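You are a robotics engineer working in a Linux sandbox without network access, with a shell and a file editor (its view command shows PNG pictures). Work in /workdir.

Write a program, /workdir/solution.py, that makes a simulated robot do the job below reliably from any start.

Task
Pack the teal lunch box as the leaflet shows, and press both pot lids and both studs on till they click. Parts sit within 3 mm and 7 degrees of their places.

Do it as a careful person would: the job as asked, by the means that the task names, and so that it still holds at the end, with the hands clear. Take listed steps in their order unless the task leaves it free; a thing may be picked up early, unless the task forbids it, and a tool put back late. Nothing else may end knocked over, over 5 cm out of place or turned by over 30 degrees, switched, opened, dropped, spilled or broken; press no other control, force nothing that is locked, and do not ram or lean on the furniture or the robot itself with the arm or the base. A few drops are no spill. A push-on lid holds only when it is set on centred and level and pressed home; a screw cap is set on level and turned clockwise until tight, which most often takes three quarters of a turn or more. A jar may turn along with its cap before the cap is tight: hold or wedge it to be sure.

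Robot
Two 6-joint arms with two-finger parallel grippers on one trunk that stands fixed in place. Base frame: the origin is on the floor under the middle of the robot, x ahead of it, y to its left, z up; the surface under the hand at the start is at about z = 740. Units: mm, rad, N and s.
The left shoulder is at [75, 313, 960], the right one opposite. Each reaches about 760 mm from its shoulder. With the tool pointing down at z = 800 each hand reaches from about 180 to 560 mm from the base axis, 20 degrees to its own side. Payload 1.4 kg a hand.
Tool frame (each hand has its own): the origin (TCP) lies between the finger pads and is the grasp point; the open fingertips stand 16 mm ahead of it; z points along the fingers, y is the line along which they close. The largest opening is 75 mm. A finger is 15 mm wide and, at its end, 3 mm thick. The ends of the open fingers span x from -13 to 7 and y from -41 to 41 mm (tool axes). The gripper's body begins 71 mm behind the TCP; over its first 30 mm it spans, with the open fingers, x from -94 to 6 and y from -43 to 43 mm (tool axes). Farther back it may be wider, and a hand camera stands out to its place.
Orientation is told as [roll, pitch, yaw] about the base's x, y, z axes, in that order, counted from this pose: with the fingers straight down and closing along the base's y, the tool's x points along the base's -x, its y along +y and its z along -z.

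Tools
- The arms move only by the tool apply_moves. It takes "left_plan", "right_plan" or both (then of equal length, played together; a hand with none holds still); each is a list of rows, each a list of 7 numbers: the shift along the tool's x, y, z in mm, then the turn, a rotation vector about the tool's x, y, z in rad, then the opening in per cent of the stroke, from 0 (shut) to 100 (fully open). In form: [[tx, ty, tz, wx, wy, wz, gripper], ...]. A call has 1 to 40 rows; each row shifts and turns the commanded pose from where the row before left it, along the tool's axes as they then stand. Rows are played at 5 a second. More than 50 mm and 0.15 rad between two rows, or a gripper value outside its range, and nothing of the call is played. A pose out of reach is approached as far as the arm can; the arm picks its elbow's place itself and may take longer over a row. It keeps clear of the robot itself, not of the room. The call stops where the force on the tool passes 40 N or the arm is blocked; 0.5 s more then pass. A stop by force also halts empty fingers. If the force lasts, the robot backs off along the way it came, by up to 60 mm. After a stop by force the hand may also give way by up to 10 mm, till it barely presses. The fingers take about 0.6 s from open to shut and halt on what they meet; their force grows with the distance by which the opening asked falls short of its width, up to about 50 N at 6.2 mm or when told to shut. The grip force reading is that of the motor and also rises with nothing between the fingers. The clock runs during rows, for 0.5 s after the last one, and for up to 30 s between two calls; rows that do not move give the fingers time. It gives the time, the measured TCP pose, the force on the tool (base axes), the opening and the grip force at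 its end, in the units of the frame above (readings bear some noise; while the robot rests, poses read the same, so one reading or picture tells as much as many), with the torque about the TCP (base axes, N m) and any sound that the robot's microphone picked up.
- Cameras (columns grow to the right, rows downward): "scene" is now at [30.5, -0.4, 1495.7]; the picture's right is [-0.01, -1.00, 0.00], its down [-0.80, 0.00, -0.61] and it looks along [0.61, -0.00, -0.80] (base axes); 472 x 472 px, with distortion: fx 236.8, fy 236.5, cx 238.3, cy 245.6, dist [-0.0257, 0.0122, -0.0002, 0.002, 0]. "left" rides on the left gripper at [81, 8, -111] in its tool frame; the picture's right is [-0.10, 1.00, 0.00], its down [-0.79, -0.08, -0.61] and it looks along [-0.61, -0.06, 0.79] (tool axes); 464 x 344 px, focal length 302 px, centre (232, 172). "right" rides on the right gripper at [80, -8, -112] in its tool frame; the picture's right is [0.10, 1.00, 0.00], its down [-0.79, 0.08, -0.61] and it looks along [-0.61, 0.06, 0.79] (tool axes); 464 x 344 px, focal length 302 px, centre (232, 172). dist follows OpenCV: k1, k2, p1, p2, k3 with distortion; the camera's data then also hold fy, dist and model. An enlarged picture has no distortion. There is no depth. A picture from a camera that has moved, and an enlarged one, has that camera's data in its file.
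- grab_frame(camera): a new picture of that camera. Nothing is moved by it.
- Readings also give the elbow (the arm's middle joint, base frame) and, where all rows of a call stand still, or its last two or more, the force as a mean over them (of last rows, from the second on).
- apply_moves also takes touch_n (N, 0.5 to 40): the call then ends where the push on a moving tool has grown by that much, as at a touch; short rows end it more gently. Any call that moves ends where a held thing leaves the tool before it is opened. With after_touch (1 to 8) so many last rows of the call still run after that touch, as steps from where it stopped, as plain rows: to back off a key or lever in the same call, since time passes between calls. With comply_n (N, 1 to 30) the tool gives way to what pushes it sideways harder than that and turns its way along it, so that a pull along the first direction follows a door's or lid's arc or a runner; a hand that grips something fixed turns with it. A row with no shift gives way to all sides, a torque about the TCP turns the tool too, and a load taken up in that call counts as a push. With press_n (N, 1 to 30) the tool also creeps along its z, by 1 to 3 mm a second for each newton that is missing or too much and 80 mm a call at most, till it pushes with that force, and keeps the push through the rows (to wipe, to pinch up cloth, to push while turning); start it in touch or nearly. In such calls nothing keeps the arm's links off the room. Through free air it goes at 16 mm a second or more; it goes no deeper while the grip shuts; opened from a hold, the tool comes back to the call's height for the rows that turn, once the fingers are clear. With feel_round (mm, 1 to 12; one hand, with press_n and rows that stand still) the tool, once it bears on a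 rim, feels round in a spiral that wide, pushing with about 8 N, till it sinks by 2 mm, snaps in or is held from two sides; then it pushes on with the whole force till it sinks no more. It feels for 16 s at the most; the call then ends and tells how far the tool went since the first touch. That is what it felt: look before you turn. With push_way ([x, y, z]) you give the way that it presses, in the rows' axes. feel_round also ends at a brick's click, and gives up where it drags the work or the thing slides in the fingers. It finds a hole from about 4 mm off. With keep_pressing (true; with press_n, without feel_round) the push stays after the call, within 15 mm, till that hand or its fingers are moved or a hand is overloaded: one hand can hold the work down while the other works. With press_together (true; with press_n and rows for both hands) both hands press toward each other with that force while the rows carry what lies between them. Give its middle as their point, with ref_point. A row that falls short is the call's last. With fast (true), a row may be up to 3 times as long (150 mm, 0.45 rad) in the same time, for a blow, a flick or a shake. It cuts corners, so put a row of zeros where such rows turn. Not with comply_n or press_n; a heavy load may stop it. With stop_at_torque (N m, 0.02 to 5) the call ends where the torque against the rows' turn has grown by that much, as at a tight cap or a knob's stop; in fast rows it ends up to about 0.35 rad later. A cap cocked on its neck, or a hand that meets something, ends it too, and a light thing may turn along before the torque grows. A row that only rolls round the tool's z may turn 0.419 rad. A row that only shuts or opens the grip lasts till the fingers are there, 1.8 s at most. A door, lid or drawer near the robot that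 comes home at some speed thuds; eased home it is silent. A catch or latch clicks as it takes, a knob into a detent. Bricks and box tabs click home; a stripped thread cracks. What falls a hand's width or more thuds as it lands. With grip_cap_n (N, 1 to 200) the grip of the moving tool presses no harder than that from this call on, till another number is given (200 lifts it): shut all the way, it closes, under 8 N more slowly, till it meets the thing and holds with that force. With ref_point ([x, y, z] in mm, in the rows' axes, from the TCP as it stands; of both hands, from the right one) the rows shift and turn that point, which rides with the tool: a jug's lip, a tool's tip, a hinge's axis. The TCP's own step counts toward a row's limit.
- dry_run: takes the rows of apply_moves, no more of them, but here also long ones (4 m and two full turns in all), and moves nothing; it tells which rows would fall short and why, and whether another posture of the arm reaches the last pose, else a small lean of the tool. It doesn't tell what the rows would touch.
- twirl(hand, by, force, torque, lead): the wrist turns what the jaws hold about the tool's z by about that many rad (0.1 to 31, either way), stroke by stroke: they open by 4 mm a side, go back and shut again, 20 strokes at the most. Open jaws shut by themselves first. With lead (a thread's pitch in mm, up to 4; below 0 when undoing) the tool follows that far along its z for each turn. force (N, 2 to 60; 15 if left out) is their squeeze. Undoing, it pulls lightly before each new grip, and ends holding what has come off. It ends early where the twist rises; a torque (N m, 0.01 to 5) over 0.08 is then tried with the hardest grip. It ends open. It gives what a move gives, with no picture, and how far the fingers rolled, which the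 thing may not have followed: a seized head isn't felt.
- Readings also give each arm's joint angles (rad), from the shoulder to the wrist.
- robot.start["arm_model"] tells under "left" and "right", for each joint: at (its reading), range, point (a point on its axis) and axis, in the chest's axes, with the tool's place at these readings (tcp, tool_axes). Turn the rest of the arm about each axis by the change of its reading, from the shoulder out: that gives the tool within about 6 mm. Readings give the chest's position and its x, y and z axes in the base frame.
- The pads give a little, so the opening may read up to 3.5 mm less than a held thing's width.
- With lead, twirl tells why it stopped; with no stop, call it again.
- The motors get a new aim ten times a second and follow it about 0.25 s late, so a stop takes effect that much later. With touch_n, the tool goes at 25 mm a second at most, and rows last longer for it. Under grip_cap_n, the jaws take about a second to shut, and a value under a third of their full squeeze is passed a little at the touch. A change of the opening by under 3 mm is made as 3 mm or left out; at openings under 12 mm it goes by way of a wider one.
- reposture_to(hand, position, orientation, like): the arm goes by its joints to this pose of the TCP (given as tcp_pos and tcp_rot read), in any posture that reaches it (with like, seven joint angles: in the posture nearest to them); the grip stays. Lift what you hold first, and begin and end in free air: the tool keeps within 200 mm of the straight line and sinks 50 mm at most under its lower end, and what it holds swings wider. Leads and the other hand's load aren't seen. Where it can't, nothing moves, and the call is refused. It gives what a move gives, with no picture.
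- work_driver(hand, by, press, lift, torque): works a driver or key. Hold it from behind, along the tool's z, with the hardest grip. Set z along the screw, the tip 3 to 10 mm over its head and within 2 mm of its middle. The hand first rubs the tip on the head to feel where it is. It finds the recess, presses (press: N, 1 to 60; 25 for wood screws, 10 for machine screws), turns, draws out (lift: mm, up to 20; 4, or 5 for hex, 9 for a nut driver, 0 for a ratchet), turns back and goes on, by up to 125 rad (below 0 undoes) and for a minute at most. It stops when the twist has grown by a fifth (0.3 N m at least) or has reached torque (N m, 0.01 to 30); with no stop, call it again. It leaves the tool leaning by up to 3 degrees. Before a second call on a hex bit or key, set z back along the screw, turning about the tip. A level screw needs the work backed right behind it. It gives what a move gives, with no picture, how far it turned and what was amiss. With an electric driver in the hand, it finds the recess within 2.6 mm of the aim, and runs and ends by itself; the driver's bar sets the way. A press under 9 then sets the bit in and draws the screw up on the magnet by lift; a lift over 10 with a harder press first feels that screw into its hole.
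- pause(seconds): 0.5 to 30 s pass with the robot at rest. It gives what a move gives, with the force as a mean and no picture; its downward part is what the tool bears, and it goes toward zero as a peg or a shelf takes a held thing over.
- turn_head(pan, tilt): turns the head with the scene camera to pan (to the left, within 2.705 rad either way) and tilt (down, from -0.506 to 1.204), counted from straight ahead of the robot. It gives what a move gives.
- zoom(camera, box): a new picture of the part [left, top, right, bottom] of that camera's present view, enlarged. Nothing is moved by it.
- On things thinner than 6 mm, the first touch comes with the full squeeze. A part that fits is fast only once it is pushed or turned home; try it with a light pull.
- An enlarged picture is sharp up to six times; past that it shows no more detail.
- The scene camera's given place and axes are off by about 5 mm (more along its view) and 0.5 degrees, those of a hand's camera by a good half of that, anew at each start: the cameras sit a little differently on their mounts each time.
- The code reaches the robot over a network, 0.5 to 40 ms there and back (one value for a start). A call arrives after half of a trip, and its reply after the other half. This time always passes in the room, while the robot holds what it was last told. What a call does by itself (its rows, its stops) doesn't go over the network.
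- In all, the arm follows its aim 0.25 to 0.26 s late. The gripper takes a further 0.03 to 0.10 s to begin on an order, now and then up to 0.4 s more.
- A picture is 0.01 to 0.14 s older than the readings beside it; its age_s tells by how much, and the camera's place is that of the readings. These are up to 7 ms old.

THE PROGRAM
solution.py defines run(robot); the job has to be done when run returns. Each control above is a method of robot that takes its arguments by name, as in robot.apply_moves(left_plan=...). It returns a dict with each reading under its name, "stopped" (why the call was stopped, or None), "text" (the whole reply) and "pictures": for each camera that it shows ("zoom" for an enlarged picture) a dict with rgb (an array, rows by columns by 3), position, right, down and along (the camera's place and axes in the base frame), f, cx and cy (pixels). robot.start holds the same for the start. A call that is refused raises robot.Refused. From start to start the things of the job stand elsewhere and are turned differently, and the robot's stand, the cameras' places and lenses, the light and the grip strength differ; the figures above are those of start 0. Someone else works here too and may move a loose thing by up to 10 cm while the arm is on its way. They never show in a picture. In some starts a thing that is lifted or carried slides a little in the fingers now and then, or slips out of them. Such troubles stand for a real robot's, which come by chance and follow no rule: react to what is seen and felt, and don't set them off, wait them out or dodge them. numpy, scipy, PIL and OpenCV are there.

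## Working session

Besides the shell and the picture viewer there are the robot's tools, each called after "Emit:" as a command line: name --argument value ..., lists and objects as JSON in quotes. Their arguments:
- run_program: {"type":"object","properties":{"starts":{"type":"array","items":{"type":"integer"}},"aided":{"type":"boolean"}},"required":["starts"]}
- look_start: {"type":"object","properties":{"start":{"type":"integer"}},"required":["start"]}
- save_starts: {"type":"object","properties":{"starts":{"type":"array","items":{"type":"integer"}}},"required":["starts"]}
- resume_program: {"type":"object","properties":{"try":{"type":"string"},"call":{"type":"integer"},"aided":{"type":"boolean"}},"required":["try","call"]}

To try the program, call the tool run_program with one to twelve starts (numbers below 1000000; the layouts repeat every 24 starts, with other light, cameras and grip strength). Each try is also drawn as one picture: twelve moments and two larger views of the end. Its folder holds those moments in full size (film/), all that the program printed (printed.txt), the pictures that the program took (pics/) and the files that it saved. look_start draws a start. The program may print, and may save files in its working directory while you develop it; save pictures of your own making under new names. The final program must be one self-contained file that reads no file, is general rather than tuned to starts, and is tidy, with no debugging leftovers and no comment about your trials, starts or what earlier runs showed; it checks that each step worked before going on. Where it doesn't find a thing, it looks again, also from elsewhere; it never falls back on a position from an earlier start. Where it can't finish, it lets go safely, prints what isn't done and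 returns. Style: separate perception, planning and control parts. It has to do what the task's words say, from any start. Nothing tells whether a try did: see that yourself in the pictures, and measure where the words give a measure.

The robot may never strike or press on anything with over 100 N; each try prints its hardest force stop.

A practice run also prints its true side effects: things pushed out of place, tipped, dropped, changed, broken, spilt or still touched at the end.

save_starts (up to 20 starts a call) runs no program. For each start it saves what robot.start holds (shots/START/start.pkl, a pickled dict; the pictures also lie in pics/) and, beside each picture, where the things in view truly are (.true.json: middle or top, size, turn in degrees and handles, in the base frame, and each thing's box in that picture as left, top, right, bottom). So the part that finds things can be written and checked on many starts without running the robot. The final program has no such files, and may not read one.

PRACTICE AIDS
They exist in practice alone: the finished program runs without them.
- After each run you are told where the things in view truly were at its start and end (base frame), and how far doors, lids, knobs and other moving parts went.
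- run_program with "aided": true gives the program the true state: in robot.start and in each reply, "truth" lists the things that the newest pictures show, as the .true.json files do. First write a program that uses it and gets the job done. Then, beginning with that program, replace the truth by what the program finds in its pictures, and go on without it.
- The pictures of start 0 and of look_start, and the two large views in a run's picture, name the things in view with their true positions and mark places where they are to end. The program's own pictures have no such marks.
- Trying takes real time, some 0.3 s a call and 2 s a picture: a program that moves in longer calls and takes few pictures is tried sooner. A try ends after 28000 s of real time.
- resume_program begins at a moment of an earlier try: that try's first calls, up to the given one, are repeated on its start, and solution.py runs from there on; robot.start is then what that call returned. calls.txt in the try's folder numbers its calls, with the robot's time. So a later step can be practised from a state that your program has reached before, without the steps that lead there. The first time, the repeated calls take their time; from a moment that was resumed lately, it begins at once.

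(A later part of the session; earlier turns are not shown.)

```bash
cd /workdir && cat src/e_world.py src/f_eyes.py
```

```text
# ----------------------------------------------------------------------------------------------
# Perception: where the things and the cameras are
# ----------------------------------------------------------------------------------------------

def spread_of(shifts, turns):
    """A covariance of nudges from deviations in mm and degrees, each one number or three."""
    return np.diag(np.r_[np.ones(3) * shifts, np.ones(3) * np.radians(turns)] ** 2)


def lever(arm):
    """How a nudge about one point moves a pose that lies at arm from it."""
    A = np.eye(6)
    A[:3, 3:] = np.cross(arm, np.eye(3))
    return A


def slant(T):
    """By how many degrees a pose is off having one of its axes upright."""
    return np.degrees(np.arccos(min(np.abs(T[2, :3]).max(), 1.0)))


def levelled(T):
    """T turned the least so that one of its axes is upright."""
    axis = T[:3, np.abs(T[2, :3]).argmax()]
    return pose(turn_onto(axis * np.sign(axis[2]), EZ) @ T[:3, :3], T[:3, 3])


LYING_FLAT = spread_of((5, 5, 0.05), (0.03, 0.03, 8))  # the box and the boards tell where the table's top is
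LET_GO = spread_of((1.5, 1.5, 0.4), (0.6, 0.6, 2.5))
LYING_LEVEL = spread_of((5, 5, 0.3), (0.3, 0.3, 8))
LYING_ANYHOW = spread_of((5, 5, 3), 10)
SEATED = spread_of((2, 2, 0.4), (3, 3, 2))
JOGGED = spread_of((1, 1, 0.005), (0.003, 0.003, 0.7))  # what may happen to a thing between two looks
BELIEVED = 0.5  # the least quality of a fit that is taken for the thing


class Mount:
    """What is known of the errors in a camera's given place: their mean and their covariance."""

    def __init__(self, spread):
        self.state, self.spread, self.given = np.zeros(len(spread)), spread, np.eye(4)

    def camera(self, state):
        return nudged(self.given, state)

    def jacobian(self, state):
        here = self.camera(state)
        return np.array([difference(self.camera(state + 1e-5 * e), here) / 1e-5 for e in np.eye(len(state))]).T


class ArmMount(Mount):
    """How an arm's true pose differs from its readings.

    The state has six numbers each for the joints' zeros, their give under load, the place of the arm's base,
    and a remainder at the tool that changes from place to place.
    """

    REMAINDER = spread_of(0.8, 0.25)

    def __init__(self, hand, eye):
        zeros, give = np.array([0.02, 0.02, 0.03, 0.06, 0.06, 0.06]), np.array([1e-4, 0.001, 0.003, 0.01, 0.015, 1e-4])
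        super().__init__(block_diag(np.diag(zeros ** 2), np.diag(give ** 2), spread_of(10, 0.4), self.REMAINDER))
        self.state[:12] = 0, 0.01, -0.03, 0, 0, 0, 0, 0, 0.008, 0.013, 0.048, 0
        self.kinematics, self.eye, self.q = Kinematics(hand), eye, np.zeros(6)  # eye: the camera's pose on the tool
        self.eye_spread = spread_of(3.0, 0.3)

    def errors(self, state, q):
        return state[:6] + state[6:12] * self.kinematics.torques(q)

    def frame(self, state):
        return nudged(pose(p=self.kinematics.base), state[12:18]) @ pose(p=-self.kinematics.base)

    def tool(self, q, state=None):
        """The tool's true pose when the joints read q."""
        state = self.state if state is None else state
        return nudged(self.frame(state) @ self.kinematics.chain(q + self.errors(state, q))[0], state[18:])

    def joints(self, T):
        """What the joints read when the tool is truly at T."""
        q = self.kinematics.joints(inverse(self.frame(self.state)) @ nudged(T, -self.state[18:]))
        return q - self.errors(self.state, q - self.errors(self.state, q))

    def reading(self, T):
        """The pose that the robot reports when the tool is truly at T."""
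        return self.kinematics.chain(self.joints(T))[0]

    def ease(self, poses):
        q = self.kinematics.joints(inverse(self.frame(self.state)) @ poses)
        return np.minimum(self.kinematics.ease(q - self.errors(self.state, HOME)), self.kinematics.ease(q) + 0.4)

    def camera(self, state):
        return self.tool(self.q, state) @ self.eye

    def jacobian(self, state):
        T, points, axes = self.kinematics.chain(self.q + self.errors(state, self.q))
        eye = apply(T, self.eye[:3, 3])
        joints = np.c_[np.cross(axes, eye - points), axes].T
        return np.hstack([joints, joints * self.kinematics.torques(self.q),
                          lever(eye - self.kinematics.base), lever(eye - T[:3, 3])])

    def arrive(self, q):
        """Take a new posture; the farther it is from the last, the less of the remainder holds."""
        distance, angle = gap(self.tool(q), self.tool(self.q))
        kept = np.exp(-(distance / 150) ** 2 - (angle / 30) ** 2 - 0.005)
        fade = np.r_[np.ones(18), np.full(6, kept)]
        self.q, self.state, self.spread = q, self.state * fade, self.spread * np.outer(fade, fade)
        self.spread[18:, 18:] += (1 - kept ** 2) * self.REMAINDER


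@dataclass(eq=False)
class Thing:
    kind: Kind
    pose: np.ndarray = None  # None while its place is not known
    spread: np.ndarray = None
    packed: np.ndarray = None  # its pose in the box, once it is there
    grip: np.ndarray = None  # its pose in the tool, while it is held
    taken: np.ndarray = None  # the same, as it was first known
    width: float = 0.0  # between the fingers

    def __str__(self):
        return self.kind.name


@dataclass(eq=False)
class Sighting:
    thing: Thing
    fit: Fit
    camera: np.ndarray  # the camera's pose that the fit took for granted


def reconcile(mount, sightings):
    """The mount's state and spread, and the pose and spread of each sighted thing, that agree best."""
    state, stiffness = mount.state, np.linalg.inv(mount.spread)
    priors = [s.thing.spread + JOGGED for s in sightings]
    for last in (False, False, True):
        camera, J = mount.camera(state), mount.jacobian(state)
        normal, slope, terms = stiffness.copy(), stiffness @ (state - mount.state), []
        for s, prior in zip(sightings, priors):
            seen = camera @ inverse(s.camera) @ s.fit.pose
            ray = seen[:3, 3] - camera[:3, 3]
            slack = prior + spread_of(0.15, 0.15) + np.outer(*[np.r_[0.003 * ray, 0, 0, 0]] * 2)
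            gain = np.linalg.inv(np.eye(6) + s.fit.information @ slack)
            B, W = lever(ray) @ J, gain @ s.fit.information
            force = W @ difference(seen, s.thing.pose) + gain @ s.fit.pull
            normal, slope = normal + B.T @ W @ B, slope + B.T @ force
            terms.append((B, W, force, slack))
        spread = np.linalg.inv(normal)
        step = -spread @ slope
        state, places = state + step, []
        for k, (B, W, force, slack) in enumerate(terms):
            prior, force = priors[k], force + W @ B @ step
            carried = prior @ W @ B
            places.append((nudged(sightings[k].thing.pose, prior @ force),
                           prior - prior @ W @ prior + carried @ spread @ carried.T))
            if force @ slack @ force > 30 and not last:  # too far off to be an error of measurement: it has moved
                priors[k] = prior + LYING_FLAT
    return state, spread, places


class World:
    """All things of the job, and the means to find them in a picture and to follow them."""

    COUNTS = ((BOX, 1), (FOOD_BOARD, 1), (LID_BOARD, 1), (CLEAR_LID, 1), (ICE_PACK, 1), (DIVIDER, 3),
              (RED_POT, 1), (YELLOW_POT, 1), (RED_LID, 1), (YELLOW_LID, 1), (FLAPJACK, 1), (CUCUMBER, 1),
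              (SANDWICH, 2), (CHEESE, 1), (STUD, 2))

    def __init__(self):
        self.things = [Thing(kind) for kind, count in self.COUNTS for _ in range(count)]
        self.box, self.boards, self.fixtures = self.things[0], self.things[1:3], self.things[:3]

    def all(self, kind):
        return [thing for thing in self.things if thing.kind is kind]

    def known(self, but=None):
        """The things that lie in a known place."""
        return [thing for thing in self.things if thing.pose is not None and thing.grip is None and thing is not but]

    def lost(self):
        return [thing for thing in self.things if thing.pose is None]

    def solids(self, but=None):
        return [item for thing in self.known(but) for item in placed_solids(thing.kind, thing.pose)]

    def ground(self, point, margin=0.0):
        """The height of the table, the board or the box's floor at a point."""
        for thing, height in ((self.box, FLOOR), *((board, BOARD) for board in self.boards)):
            if thing.pose is not None:
                if (np.abs(apply(inverse(thing.pose), point)[:2]) < np.array(thing.kind.size[:2]) / 2 + margin).all():
                    return TABLE + height
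        return TABLE

    def follow(self, view, mount, things):
        """Refine the things' places and the camera's from a picture. Gives the fit of each thing."""
        sightings, fits, state, spread = [], {}, mount.state, mount.spread
        for thing in things:
            view.pose = mount.camera(state)
            A = lever(thing.pose[:3, 3] - view.eye) @ mount.jacobian(state)
            doubt = thing.spread + 4 * JOGGED + A @ spread @ A.T
            tries = int(np.clip(np.sqrt(np.trace(doubt[:3, :3])) - 3, 2, 40))
            fits[thing] = best_fit(view, thing.kind, thing.pose, doubt, self.solids(but=thing), tries)
            if fits[thing].quality > BELIEVED:
                sightings.append(Sighting(thing, fits[thing], view.pose))
                state, spread, places = reconcile(mount, sightings)
        if sightings:
            mount.state, mount.spread = state, spread
            for sighting, place in zip(sightings, places):
                sighting.thing.pose, sighting.thing.spread = place
            self.carry_packed([sighting.thing for sighting in sightings])
        view.pose = mount.camera(state)
        return fits

    def carry_packed(self, sighted=()):
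        """Keep what is packed in its place in the box."""
        for thing in self.things:
            if thing.packed is not None and self.box.pose is not None:
                if thing in sighted:
                    thing.packed = inverse(self.box.pose) @ thing.pose
                thing.pose = self.box.pose @ thing.packed

    def search(self, view, things, doubt=np.zeros((6, 6))):
        """Look all over a picture for those of the things that are lost; the clearest are settled first."""
        size = view.rgb.shape[1::-1]
        spots = view.at_level(np.mgrid[3:size[0]:6, 3:size[1]:6].T, TABLE + 15)
        hidden = (first_met(view, view.screens, spots.reshape(-1, 3))[1] < 1).reshape(spots.shape[:2])
        masks = [cv2.resize(np.float32(mask), size) > 0.5 for mask in (self.on_table(spots, 40), hidden)]
        guesses = {}
        for needed in (0.8, 0.62, BELIEVED):
            for thing in things:
                if thing.pose is None:
                    if thing.kind not in guesses:
                        guesses[thing.kind] = self.guesses(view, thing, *masks)
                    self.seek(view, thing, guesses[thing.kind], needed, doubt)
        self.carry_packed()

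    def guesses(self, view, thing, region, hidden):
        """Poses worth trying for a lost thing, each with its spread."""
        for other in self.known():
            if other not in self.fixtures or thing in self.fixtures:
                hidden = hidden | (silhouette(view, other.kind, other.pose, region.shape) > 0)
        evidence = np.where(hidden, 0.4, region * likeness(cv2.GaussianBlur(view.rgb, (0, 0), 0.7), thing.kind.colours))
        ground = (lambda _: TABLE) if thing in self.fixtures else self.ground
        found = [(T, LYING_LEVEL) for _, T in likely_poses(view, thing.kind, np.float32(evidence), ground)
                 if self.on_table(T[:3, 3])]
        return [(board.pose @ seat, SEATED) for board in self.boards if board.pose is not None
                for meant, seat in board.kind.seats if meant is thing.kind] + found[:4 + 6 * len(self.all(thing.kind))]

    def seek(self, view, thing, guesses, needed, doubt):
        kind, others, best, tries = thing.kind, self.solids(), needed, 0 if needed > 0.7 else 4
        for guess, spread in guesses:
            if self.overlaps(kind, guess, True):
                continue
            fit = best_fit(view, kind, guess, spread + doubt, others, tries)
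            score = fit.quality + 0.25 * (spread is SEATED and fit.quality > 0.45)
            steps = [self.ground(guess[:3, 3], way * kind.radius) for way in (-1, 1)]
            if thing not in self.fixtures and spread is LYING_LEVEL and 0.15 < fit.quality < 0.95:
                askew = best_fit(view, kind, kind.standing(guess, np.mean(steps)), LYING_ANYHOW + doubt, others, tries)
                handicap = 0.05 if steps[0] < steps[1] and slant(askew.pose) > 5 else 0.25
                if askew.quality - handicap > score or self.overlaps(kind, fit.pose, False):
                    fit, spread, score = askew, LYING_ANYHOW, askew.quality - 0.03
                    fit.pose = self.grounded(kind, fit.pose, view.eye)
            if score > best and not self.overlaps(kind, fit.pose, spread is not LYING_LEVEL):
                best, thing.pose = score, fit.pose
                thing.spread = np.linalg.inv(np.linalg.inv(spread) + 0.05 * fit.information)
            if best > 0.92 and thing not in self.fixtures:
                break

    def grounded(self, kind, T, eye):
        """T moved along the line of sight till the thing's lowest corner rests on what is under it."""
        lowest, ray = min(apply(T, kind.corners), key=lambda corner: corner[2]), unit(T[:3, 3] - eye)
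        return shift(*ray * np.clip((self.ground(lowest, -2.0) - lowest[2]) / ray[2], -12, 12)) @ T

    def on_table(self, points, margin=0.0):
        middle, half = (50.0, 680.0) if self.box.pose is None else (self.box.pose[1, 3], 600.0)
        return (np.abs(points[..., 0] - 440) < 310 + margin) & (np.abs(points[..., 1] - middle) < half + margin)

    def overlaps(self, kind, T, but_boards):
        """Whether a thing in that pose would be well inside another."""
        middle = kind.corners.mean(axis=0)
        core = apply(T, middle + np.vstack([share * (kind.corners - middle) for share in (0, 0.4, 0.75)]))
        return any(solid.distance(apply(inverse(other.pose), core)).min() < -1.0 for other in self.known()
                   if not (but_boards and other in self.boards) for solid, _ in other.kind.solids)


def table_tint(rgb):
    """The colour of the table in a picture that shows much of it, or None."""
    pixels = np.float32(rgb[::4, ::4])
    hue, saturation, value = cv2.split(cv2.cvtColor(pixels / 255, cv2.COLOR_RGB2HSV))
    wooden = (hue > 15) & (hue < 46) & (saturation > 0.27) & (saturation < 0.68) & (value > 0.3)
    return np.median(pixels[wooden], axis=0) if wooden.mean() > 0.08 else None


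def given_pose(picture):
    R = Rotation.from_matrix(np.array([picture["right"], picture["down"], picture["along"]]).T).as_matrix()
    return pose(R, picture["position"])


def stitch(tiles):
    """One picture from enlarged parts of a camera's view."""
    focal = tiles[0]["f"]
    low = np.min([-np.array([t["cx"], t["cy"]]) / t["f"] for t in tiles], axis=0) * focal
    high = np.max([(t["rgb"].shape[1::-1] - np.array([t["cx"], t["cy"]])) / t["f"] for t in tiles], axis=0) * focal
    size = tuple(np.int32(high - low))
    total = np.zeros((size[1], size[0], 4), np.float32)
    for tile in tiles:
        scale, (rows, columns) = focal / tile["f"], tile["rgb"].shape[:2]
        weight = np.outer(*(np.minimum(np.arange(n), np.arange(n)[::-1]).clip(0.01, 30) for n in (rows, columns)))
        layer = np.float32(np.dstack([tile["rgb"], np.ones((rows, columns))]) * weight[..., None])
        M = np.c_[np.eye(2) * scale, (0.5 - np.array([tile["cx"], tile["cy"]])) * scale - low - 0.5]
        total += cv2.warpAffine(layer, M, size)
    return {**tiles[0], "rgb": total[..., :3] / (total[..., 3:] + 1e-9), "cx": -low[0], "cy": -low[1]}




# ----------------------------------------------------------------------------------------------
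# Perception: taking pictures and learning from them
# ----------------------------------------------------------------------------------------------

PINCH = 9.0  # how far ahead of the TCP the pads bear
HELD = spread_of((1.5, 0.6, 1.5), (2, 4, 2))  # about the pads, in the tool's axes
SLID = spread_of((6, 1, 7), (4, 14, 4))


class Eyes:
    SURVEY_FOCAL = 890.0

    def __init__(self, robot, world):
        self.robot, self.world = robot, world
        self.head = Mount(spread_of((0.01, 0.01, 8), (0.6, 0.6, 0.001)))  # its other errors merely shift the frame
        self.tints = {camera: [] for camera in ("scene", *HANDS)}

    def view(self, camera, picture, mount):
        """A picture with its colours balanced and its camera placed."""
        rgb, tints = picture["rgb"], self.tints[camera]
        tint = table_tint(rgb[:, rgb.shape[1] // 4:-rgb.shape[1] // 4] if camera == "scene" else rgb)
        tints += [] if tint is None else [tint]
        gain = TABLE_TINT / np.median(tints, axis=0) if tints else 1.0
        view = View(np.float32(rgb * gain), picture["f"], np.array([picture["cx"], picture["cy"]]),
                    mount.camera(mount.state))
        view.screen(np.eye(4), [Solid(PLATFORM)])
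        return view

    def panorama(self):
        """The whole table in one sharp picture of the scene camera."""
        whole = self.robot.grab_frame(camera="scene")["pictures"]["scene"]
        view = View(whole["rgb"], whole["f"], np.array([whole["cx"], whole["cy"]]), given_pose(whole))
        pixels, _ = view.project(block((140, 780), (-620, 720), (TABLE, TABLE + 50)))
        side = len(view.rgb)
        low, high, size = pixels.min(axis=0).clip(0), pixels.max(axis=0).clip(0, side), side * view.focal / self.SURVEY_FOCAL
        starts = [np.linspace(a, b - size, int(np.ceil((b - a - 8) / (size - 8)))) for a, b in zip(low, high)]
        boxes = [[int(u), int(v), int(u) + int(size), int(v) + int(size)] for v in starts[1] for u in starts[0]]
        picture = stitch([self.robot.zoom(camera="scene", box=box)["pictures"]["zoom"] for box in boxes])
        self.head.given = given_pose(picture)
        return self.view("scene", picture, self.head)

    def survey(self):
        """Check all places from above, and search for what is lost. The arms must be out of the way."""
        world, view = self.world, self.panorama()
        if not world.known():
            world.search(view, world.fixtures, spread_of((0, 0, 8), 0.6))
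            for thing in world.known():
                thing.pose, thing.spread = thing.kind.standing(levelled(thing.pose), TABLE), LYING_FLAT
        loose = [thing for thing in world.known() if thing.packed is None]
        for thing in loose:
            thing.spread = thing.spread + 2 * JOGGED
        self.recheck(view, world.follow(view, self.head, loose))
        world.search(view, world.things)
        return view

    def look(self, arm, gauge=False):
        """Learn from a hand's picture. Gives the things that it bears out."""
        world, mount = self.world, arm.mount
        picture = self.robot.grab_frame(camera=arm.hand)["pictures"][arm.hand]
        mount.arrive(mount.kinematics.joints(given_pose(picture) @ inverse(arm.given_eye)))
        view = self.view(arm.hand, picture, mount)
        if gauge:
            self.gauge(view, mount)
        tool, seen = view.pose @ inverse(mount.eye), set()
        view.screen(tool, [Solid(piece) for piece in (PALM, *fingers(arm.gape, (0, 2, 4, 6, 8, 10)))])
        if arm.load is not None:
            seen |= {arm.load} if self.follow_load(view, tool, arm.load) else set()
            view.screen(tool @ arm.load.grip, [solid for solid, _ in arm.load.kind.solids])
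        fits = world.follow(view, mount, self.in_sight(view))
        seen |= {thing for thing, fit in fits.items() if fit.quality > BELIEVED}
        self.last = view
        return seen

    def in_sight(self, view):
        """The known things that are near and in a picture, the best landmarks first."""
        def nearness(thing):
            pixels, _ = view.project(view.in_front(apply(thing.pose, thing.kind.corners)))
            inside = (len(pixels) and (pixels.max(axis=0) > 20).all()
                      and (pixels.min(axis=0) < np.array(view.rgb.shape[1::-1]) - 20).all())
            return np.linalg.norm(thing.pose[:3, 3] - view.eye) - thing.kind.radius if inside else np.inf

        near = sorted((thing for thing in self.world.known() if nearness(thing) < 300), key=nearness)[:9]
        return sorted(near, key=lambda thing: thing is not self.world.box)

    def gauge(self, view, mount):
        """Refine the camera's place on the tool from the outline of the open fingers."""
        alone = View(view.rgb, view.focal, view.centre, mount.eye)
        alone.screen(np.eye(4), [Solid(piece) for piece in (PALM, *fingers(STROKE, (7, 8, 10)))])
        fit = best_fit(alone, FINGERTIPS, np.eye(4), mount.eye_spread, [], 6)
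        if fit.quality > 0.4:
            mount.eye = inverse(fit.pose) @ mount.eye
            mount.eye_spread = np.linalg.inv(np.linalg.inv(mount.eye_spread) + 0.1 * fit.information)
            view.pose = mount.camera(mount.state)

    def follow_load(self, view, tool, thing):
        """Refine how a thing sits in the fingers. Tells whether it is seen there."""
        expected = tool @ thing.taken
        A = lever(expected[:3, 3] - apply(tool, PINCH * EZ)) @ block_diag(tool[:3, :3], tool[:3, :3])
        fit = best_fit(view, thing.kind, expected, A @ HELD @ A.T, self.world.solids(), 3)
        if fit.quality < 0.7:
            slid = best_fit(view, thing.kind, expected, A @ SLID @ A.T, self.world.solids(), 16)
            if slid.quality > max(fit.quality + 0.12, BELIEVED):
                fit, thing.taken = slid, inverse(tool) @ slid.pose
        if fit.quality > 0.4:
            thing.grip = inverse(tool) @ fit.pose
        return fit.quality > 0.4

    def recheck(self, view, fits):
        """Give up the places of the things that a picture should show clearly but does not."""
        for thing, fit in fits.items():
            if fit.count > 25 and fit.quality < 0.3:
                thing.pose = None
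```

```bash
cd /workdir && cat src/g_plan.py
```

```text
# ----------------------------------------------------------------------------------------------
# Planning: grasps, stopovers, routes and viewpoints
# ----------------------------------------------------------------------------------------------

OPEN_TO_TAKE, OPEN_TO_LEAVE = 8.0, 1.0  # the least room for the fingers beyond the thing's width


def finger_points():
    """Points through both fingers: x, y beyond the opening, z, the side, and how far out in the finger (0 to 1)."""
    points = []
    for z in (16, 13, 10, 6, 2, -2, -6, -10, -15, -21, -28, -35, -42, -50):
        x0, x1, y0, y1 = (np.interp(-z, -FINGER[:, 0], column) for column in FINGER.T[1:])
        for x in np.linspace(x0, x1, 2 + int((x1 - x0) / (4.5 if z > -20 else 12))):
            points += [(x, side * (y0 + out * (y1 - y0)), z, side, out) for out in (0, 0.5, 1) for side in (-1, 1)]
    return np.float32(points)


def surface_points(corners, spacing):
    """Points all over a convex piece."""
    solid, low, high = Solid(corners), corners.min(axis=0), corners.max(axis=0)
    grid = np.stack(np.meshgrid(*(np.linspace(a, b, 2 + int((b - a) / spacing)) for a, b in zip(low, high))), -1)
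    return np.float32(np.vstack([grid[np.abs(solid.distance(grid)) < 0.3 * spacing], corners[::1 + len(corners) // 40]]))


FINGER_POINTS = finger_points()
BODY_POINTS = np.vstack([surface_points(PALM, 22), surface_points(CAMERA, 22), WRIST], dtype=np.float32)


def swept_fingers(widths, openings):
    """For each grip, points through the room that the fingers sweep from the opening to the width."""
    widths, openings = np.float32(widths)[:, None], np.float32(openings)[:, None]
    points = np.tile(FINGER_POINTS[:, :3], (len(widths), 1, 1))
    points[..., 1] += FINGER_POINTS[:, 3] * (widths + FINGER_POINTS[:, 4] * (openings - widths)) / 2
    return points


HAND_POINTS = np.vstack([swept_fingers([0], [STROKE])[0], BODY_POINTS])


def carried(poses, points):
    """The points in each of the poses."""
    poses = np.float32(poses)
    return points @ poses[:, :3, :3].transpose(0, 2, 1) + poses[:, None, :3, 3]


class Terrain:
    """The height of all that the hand must not touch, on three maps with ever wider margins."""

    MARGINS, CORNER, SHAPE = (0, 3, 8), np.float32([-60, -850]), (1000, 1700)
    FIXED = [block((-60, 166), both(1700), (TABLE, 918)), block((775, 900), both(1700), (TABLE, 1100))] + [
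        cylinder(80, (TABLE, 1250), centre=(60, y)) for y in (-300, 300)]  # the robot, and the leaflet at the wall

    def __init__(self, solids=()):
        self.maps = np.full((len(self.MARGINS), *self.SHAPE), TABLE, np.float32)
        pieces = [apply(T, solid.corners) for T, solid, _ in solids] + self.FIXED
        for corners in sorted(pieces, key=lambda piece: piece[:, 2].max()):
            hull, top = cv2.convexHull(np.int32((corners[:, :2] - self.CORNER)[:, ::-1] * 8)), corners[:, 2].max()
            for heights, margin in zip(self.maps, self.MARGINS):
                cv2.fillConvexPoly(heights, hull, float(top), shift=3)
                cv2.polylines(heights, [hull], True, float(top), max(2 * margin - 1, 1), shift=3)

    def clearance(self, points, maps=(-1,)):
        """How far each set of points is above each of those maps."""
        rows, columns = (np.clip(np.int32(points[..., k] - self.CORNER[k] + 0.5), 0, self.SHAPE[k] - 1) for k in (0, 1))
        cells = rows * self.SHAPE[1] + columns
        return [(points[..., 2] - self.maps[k].take(cells)).min(axis=-1) for k in maps]

    def crowding(self, tools, widths, spare):
        """A cost for tool poses that grows as the hand comes near anything, and is infinite if it touches."""
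        swept = swept_fingers(widths, np.minimum(widths + spare, STROKE))
        tight, near, wide = self.clearance(carried(tools, swept), (0, 1, 2))
        body, = self.clearance(carried(tools, BODY_POINTS))
        cost = 0.12 * np.clip(4 - tight, 0, 5) + 1.2 * (near < -0.3) + 0.4 * (wide < -0.3) + 0.04 * np.clip(20 - body, 0, 20)
        return np.where((tight > -0.3) & (body > 4), cost + 2.0 * (wide < -20) * (spare > OPEN_TO_LEAVE), np.inf)


@dataclass(eq=False)
class Grasps:
    """Ways to hold a kind of thing, as the tool's poses in its axes; its symmetries give the rest."""
    poses: np.ndarray
    widths: np.ndarray
    costs: np.ndarray


def pinch_offsets(half):
    """Where the pads may bear on a face that reaches so far from its middle."""
    if half < 12:
        return {0.0} | {way * max(least - half, half - 5) for way in (-1, 1) for least in (8.5, 10)}
    offsets = [0, half - 5, half - 10, half - 15] + ([12, 40] if half > 60 else [])
    return {way * offset for offset in offsets for way in (-1, 1)}


@cache
def grasps_of(kind):
    halves, axes, found = np.array(kind.size) / 2, np.eye(3), []
    for closing in {2: (0, 1, 2), 4: (0, 2), ROUND: (0,)}[kind.sides]:
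        across = [k for k in range(3) if k != closing]
        offsets = [pinch_offsets(halves[k]) if kind.sides != ROUND or k == 2 else {0.0} for k in across]
        for angle in np.radians(np.arange(0, 360, 7.5)) if kind.size[closing] < STROKE - 6 else ():
            along = np.cos(angle) * axes[across[0]] + np.sin(angle) * axes[across[1]]
            R = np.array([np.cross(axes[closing], along), axes[closing], along]).T
            for pinch in np.array(list(itertools.product(*offsets))) @ axes[across]:
                margins = np.maximum(halves - np.abs(pinch), 0)[across]
                if (pinch * along).max() < 0.01 and (np.count_nonzero(pinch) < 2 or margins.min() > 9):
                    depth = min(margins.min(), 14) + 16 - PINCH
                    edge_on = kind.size[closing] < 6  # the camera cannot tell how a plate sits that is held by its faces
                    found.append((pose(R, pinch) @ shift(0, 0, -PINCH), kind.size[closing],
                                  0.07 * (21 - depth) + 4.0 * edge_on))
    poses, widths, costs = map(np.array, zip(*found))
    hand = np.concatenate([swept_fingers(widths + 10, widths + 10)[:, ::3], np.tile(BODY_POINTS, (len(widths), 1, 1))], 1)
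    points, free = carried(poses, hand), np.ones(len(poses), bool)
    for solid, _ in kind.solids:
        low, high = solid.corners.min(axis=0) - 1, solid.corners.max(axis=0) + 1
        free &= ~((points > low) & (points < high)).all(axis=2).any(axis=1)
    return Grasps(poses[free], widths[free], costs[free])


def held(thing):
    """The one grasp in which a thing is held."""
    return Grasps(inverse(thing.grip)[None], np.array([thing.width]), np.zeros(1))


def skewed(degrees):
    """Tips the pads against the faces that they take, for more reach; the thing turns to meet them."""
    return shift(0, 0, PINCH) @ spin(EX, degrees) @ shift(0, 0, -PINCH)


def tipped(thing, tool, grip):
    """The tool shifted so that a thing in skewed pads can tip over its foot to meet them."""
    pinch = apply(tool, PINCH * EZ)
    foot = np.r_[pinch[:2], apply(thing.pose, thing.kind.corners)[:, 2].min()]
    return shift(*(foot - apply(tool @ grip @ inverse(thing.pose), foot)) * (1, 1, 0)) @ tool


def strain(mount, tools, middle):
    """A cost for tool poses that grows with the lean, the weight's lever and nearness to the arm's limits."""
    cost, down = np.full(len(tools), np.inf), np.flatnonzero(tools[:, 2, 2] < -np.cos(np.radians(58)))
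    tools = tools[down]
    ease = np.minimum(mount.ease(tools), mount.ease(raised(tools, 70)) + 0.4)
    arm = np.linalg.norm((tools[:, :2, 3] + PINCH * tools[:, :2, 2] - middle[:2]), axis=1)
    lean = np.arccos(np.clip(-tools[:, 2, 2], 0, 1))
    cost[down] = np.where(ease > 0, 1.5 * (1 - np.minimum(ease, 1)) ** 2 + 0.8 * lean ** 2 + 0.025 * arm, np.inf)
    return cost


@dataclass(eq=False)
class Leg:
    """One carry: the hand, its pose in the thing's axes, and whether it goes right to the goal."""
    hand: str
    grasp: np.ndarray
    skew: float
    width: float
    direct: bool
    cost: float


class Planner:
    LEG_COST = 3.0
    CLEARANCE = 20.0  # under the hand and its load on the way

    def __init__(self, world, mounts):
        self.world, self.mounts = world, mounts

    def terrain(self, but=None):
        return Terrain(self.world.solids(but))

    def rate(self, kind, T, terrain, spare, grasps=None, hands=HANDS, skew=0):
        """For a thing in a pose: the cost of each grasp, by hand, symmetry and grasp."""
        grasps = grasps or grasps_of(kind)
        tools = ((T @ kind.symmetries)[:, None] @ (grasps.poses @ skewed(skew))).reshape(-1, 4, 4)
        costs = np.array([strain(self.mounts[hand], tools, T[:3, 3]) for hand in hands]) + 0.15 * abs(skew)
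        widths, useful = np.tile(grasps.widths, len(kind.symmetries)), np.flatnonzero(np.isfinite(costs).any(axis=0))
        for part in np.array_split(useful, 1 + len(useful) // 300):
            costs[:, part] += terrain.crowding(tools[part], widths[part], spare)
        return costs.reshape(len(hands), len(kind.symmetries), -1)

    def first_leg(self, thing, goal):
        """The first carry of the cheapest way to the goal, with up to two stopovers to change grip or hand."""
        kind, terrain, grasps = thing.kind, self.terrain(but=thing), grasps_of(thing.kind)
        onward, skews, taking = self.rate(kind, goal, terrain, OPEN_TO_LEAVE).min(axis=1)[None], [], []
        for size in range(0, 25, 4):
            if not taking or (np.min(taking, axis=(0, 2)) + onward).min() > 2.0 + 0.25 * size:
                for skew in {size, -size}:
                    taking.append(self.rate(kind, thing.pose, terrain, OPEN_TO_TAKE + 0.4 * size, skew=skew)
                                  + grasps.costs * (1 + size / 3))
                    skews.append(skew)
        taking = np.array(taking)
        start = taking.min(axis=(0, 2))
        if (start + onward).min() > start.min() + self.LEG_COST + 1:
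            _, costs, rest = self.ways_on(kind, terrain, onward)
            onward = np.concatenate([onward, costs + rest[:, None, None]])
        total = start + onward
        if not np.isfinite(total.min()):
            return None
        stop, hand, grasp = np.unravel_index(total.argmin(), total.shape)
        skew, symmetry = np.unravel_index(taking[:, hand, :, grasp].argmin(), (len(skews), len(kind.symmetries)))
        return Leg(HANDS[hand], kind.symmetries[symmetry] @ grasps.poses[grasp], skews[skew], grasps.widths[grasp],
                   stop == 0, total.min())

    def ways_on(self, kind, terrain, at_goal):
        """The stopovers, the cost of each grasp at each, and the cost of the rest of the way from each."""
        poses, costs = self.stopovers(kind, terrain)
        flat = costs.reshape(len(poses), at_goal.size)
        taking = flat + np.tile(grasps_of(kind).costs, len(HANDS)) + self.LEG_COST
        rest = (taking + at_goal.ravel()).min(axis=1)
        by_another = (flat + rest[:, None]).min(axis=0, initial=np.inf)
        return poses, costs, np.minimum(rest, (taking + by_another).min(axis=1))

    def stopover(self, hand, thing, goal=None):
        """The best free place for a held thing on its way to the goal, or None."""
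        kind, terrain = thing.kind, self.terrain()
        poses, costs = self.stopovers(kind, terrain, held(thing), [hand])
        if goal is not None:
            costs = costs.ravel() + self.ways_on(kind, terrain, self.rate(kind, goal, terrain, OPEN_TO_LEAVE).min(1))[2]
        return poses[costs.argmin()] if np.isfinite(costs).any() else None

    def stopovers(self, kind, terrain, grasps=None, hands=HANDS):
        """Poses on free spots of the table, and the cost of each grasp there by hand."""
        grasps, poses, costs = grasps or grasps_of(kind), [], []
        spots, bare = self.free_spots(terrain, kind.radius), Terrain()
        for rest in kind.rests:
            tools = (rest @ kind.symmetries)[:, None] @ grasps.poses
            symmetry, grasp = np.nonzero(tools[..., 2, 2] < -np.cos(np.radians(58)))
            tools, rest = tools[symmetry, grasp] @ np.eye(4), kind.standing(rest, TABLE)
            crowding = bare.crowding(shift(450, 0, rest[2, 3]) @ tools, grasps.widths[grasp], OPEN_TO_TAKE)
            tools, grasp, crowding = (a[np.isfinite(crowding)] for a in (tools, grasp, crowding))
            upright_round = kind.sides == ROUND and abs(rest[2, 2]) > 0.5
            for spot, yaw in itertools.product(spots, range(0, 1 if upright_round else 360, 30)):
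                T = shift(*spot, 0) @ spin(EZ, yaw)
                placed, cost = raised(T @ tools, rest[2, 3]), np.full((len(hands), len(grasps.costs)), np.inf)
                for row, hand in zip(cost, hands):
                    each = strain(self.mounts[hand], placed, T[:3, 3]) + crowding + 0.1 / kind.steadiness(rest)
                    useful = np.flatnonzero(np.isfinite(each))
                    blocked = terrain.clearance(carried(placed[useful], BODY_POINTS[::3]))[0] < 12
                    np.minimum.at(row, grasp[useful[~blocked]], each[useful[~blocked]])
                poses.append(T @ rest)
                costs.append(cost)
        return poses, np.float32(costs).reshape(len(poses), len(hands), len(grasps.costs))

    def free_spots(self, terrain, radius):
        """Up to three places on the bare table, apart from each other, with the most room about them."""
        room = cv2.distanceTransform(np.uint8(terrain.maps[-1] < TABLE + 1), cv2.DIST_L2, 3)
        middle, spots = self.world.box.pose[1, 3], []
        grid = [np.array([x, y]) for x in range(250, 420, 10) for y in np.arange(-380, 381, 10) + middle]

        def worth(spot):
            space = room[tuple(np.int32(spot - Terrain.CORNER))] - radius
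            return min(space, 50) - 0.04 * abs(spot[1]) - 0.05 * abs(spot[0] - 330) if space > 8 else -np.inf

        for spot in sorted(grid, key=worth, reverse=True):
            if len(spots) < 3 and worth(spot) > -np.inf and all(np.linalg.norm(spot - s) > 110 for s in spots):
                spots.append(spot)
        return spots

    def put_down(self, hand, thing, goal):
        """The goal in that turn among a held thing's symmetries which suits the hand best, or None."""
        costs = self.rate(thing.kind, goal, self.terrain(), OPEN_TO_LEAVE, held(thing), [hand]).ravel()
        return goal @ thing.kind.symmetries[costs.argmin()] if np.isfinite(costs.min()) else None

    def opening(self, tool, width, thing):
        """The widest useful opening of the fingers about a thing that keeps them off its neighbours."""
        openings = np.minimum(width + np.array([22, 18, 14, 11, 8, 6, 4]), STROKE)
        swept = carried(np.tile(tool, (len(openings), 1, 1)), swept_fingers(np.full(len(openings), width), openings))
        tight, near = self.terrain(but=thing).clearance(swept, (0, 1))
        free = np.flatnonzero(near > min(tight[-1], 1.0) - 1.0)
        return openings[free[0] if len(free) else -1]

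    def route(self, hand, start, goal, load=None):
        """Stretches of poses that lead low but clear from start to above the goal: up, over by the joints, down."""
        mount, terrain = self.mounts[hand], self.terrain()
        points = [HAND_POINTS]
        if load is not None:
            points += [np.float32(apply(load.grip, surface_points(solid.corners, 10))) for solid, _ in load.kind.solids]
        points = np.vstack(points)

        def lifts(poses):
            return np.maximum(self.CLEARANCE - terrain.clearance(carried(poses, points))[0], 0)

        first, last = (within_reach(mount, raised(T, lift)) for T, lift in zip((start, goal), lifts([start, goal])))
        a, b, best = mount.joints(first), mount.joints(last), None
        shares = np.linspace(0, 1, 3 + int(np.abs(b - a).max() / 0.03))
        for bulge in (0, 0.3, 0.6, 1.0):
            inward = bulge * (HOME - (a + b) / 2) * (0, 1, 1, 1, 1, 0)
            poses = np.array([mount.tool(a + (b - a) * s + 4 * s * (1 - s) * inward) for s in shares])
            poses = poses if load is None else kept_level(mount, poses, shares)
            needed = maximum_filter1d(lifts(poses), 5)
            poses[:, 2, 3] += arch(shares, needed)
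            worth = min(mount.ease(poses).min(), -0.1) - needed.max() / 1000 - bulge / 20
            if best is None or worth > best[0]:
                best = worth, poses
            if worth > -0.2:
                break
        return [[best[1][0]], list(best[1]), [last]]

    def viewpoint(self, hand, point, distance, roll=0.0):
        """A tool pose, clear of all things, from which the hand's camera looks at a point; or None."""
        mount, poses, costs = self.mounts[hand], [], []
        for yaw, lean, farther in itertools.product(range(-180, 180, 15), range(-45, 46, 15), (1, 1.25, 1.5)):
            T = spin(EZ, yaw) @ spin(EY, -lean) @ pose(DOWN)
            sight = unit(T[:3, :3] @ (-0.45, 0, 0.89))
            poses.append(pose(T[:3, :3], point - distance * farther * sight - T[:3, :3] @ mount.eye[:3, 3]))
            costs.append(abs(lean) / 50 + 3 * farther)
        poses = np.array(poses)
        clearance, = self.terrain().clearance(carried(poses, HAND_POINTS))
        eyes = carried(poses, mount.eye[None, :3, 3])[:, 0]
        costs = costs + np.abs(mount.kinematics.joints(poses)[:, 5] - roll)
        costs[(mount.ease(poses) < 0.4) | (clearance < 55) | (eyes[:, 0] < min(point[0], 200))] = np.inf
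        return poses[costs.argmin()] if np.isfinite(costs.min()) else None


def within_reach(mount, T):
    """T, drawn a little towards the arm's base if it is too far for the arm."""
    inward = unit((mount.kinematics.base - T[:3, 3]) * (1, 1, 0))
    return next((near for step in range(0, 25, 3) if mount.ease(near := shift(*inward * step) @ T) > -0.1), T)


def arch(xs, heights):
    """The lowest line over the heights that never dips."""
    points = np.c_[np.r_[xs, xs[0], xs[-1]], np.r_[heights, -1, -1]]
    top = np.sort([k for k in ConvexHull(points).vertices if k < len(xs)])
    return np.interp(xs, xs[top], heights[top])


def kept_level(mount, poses, shares):
    """The poses turned so that a load tips no more on the way than it must, if the arm can follow that."""
    level = poses.copy()
    for T, share in zip(level, shares):
        up = unit((1 - share) * poses[0, 2, :3] + share * poses[-1, 2, :3])
        T[:3, :3] = turn_onto(T[:3, :3] @ up, EZ) @ T[:3, :3]
    return level if mount.ease(level).min() > min(mount.ease(poses).min(), 0.1) - 0.1 else poses
```

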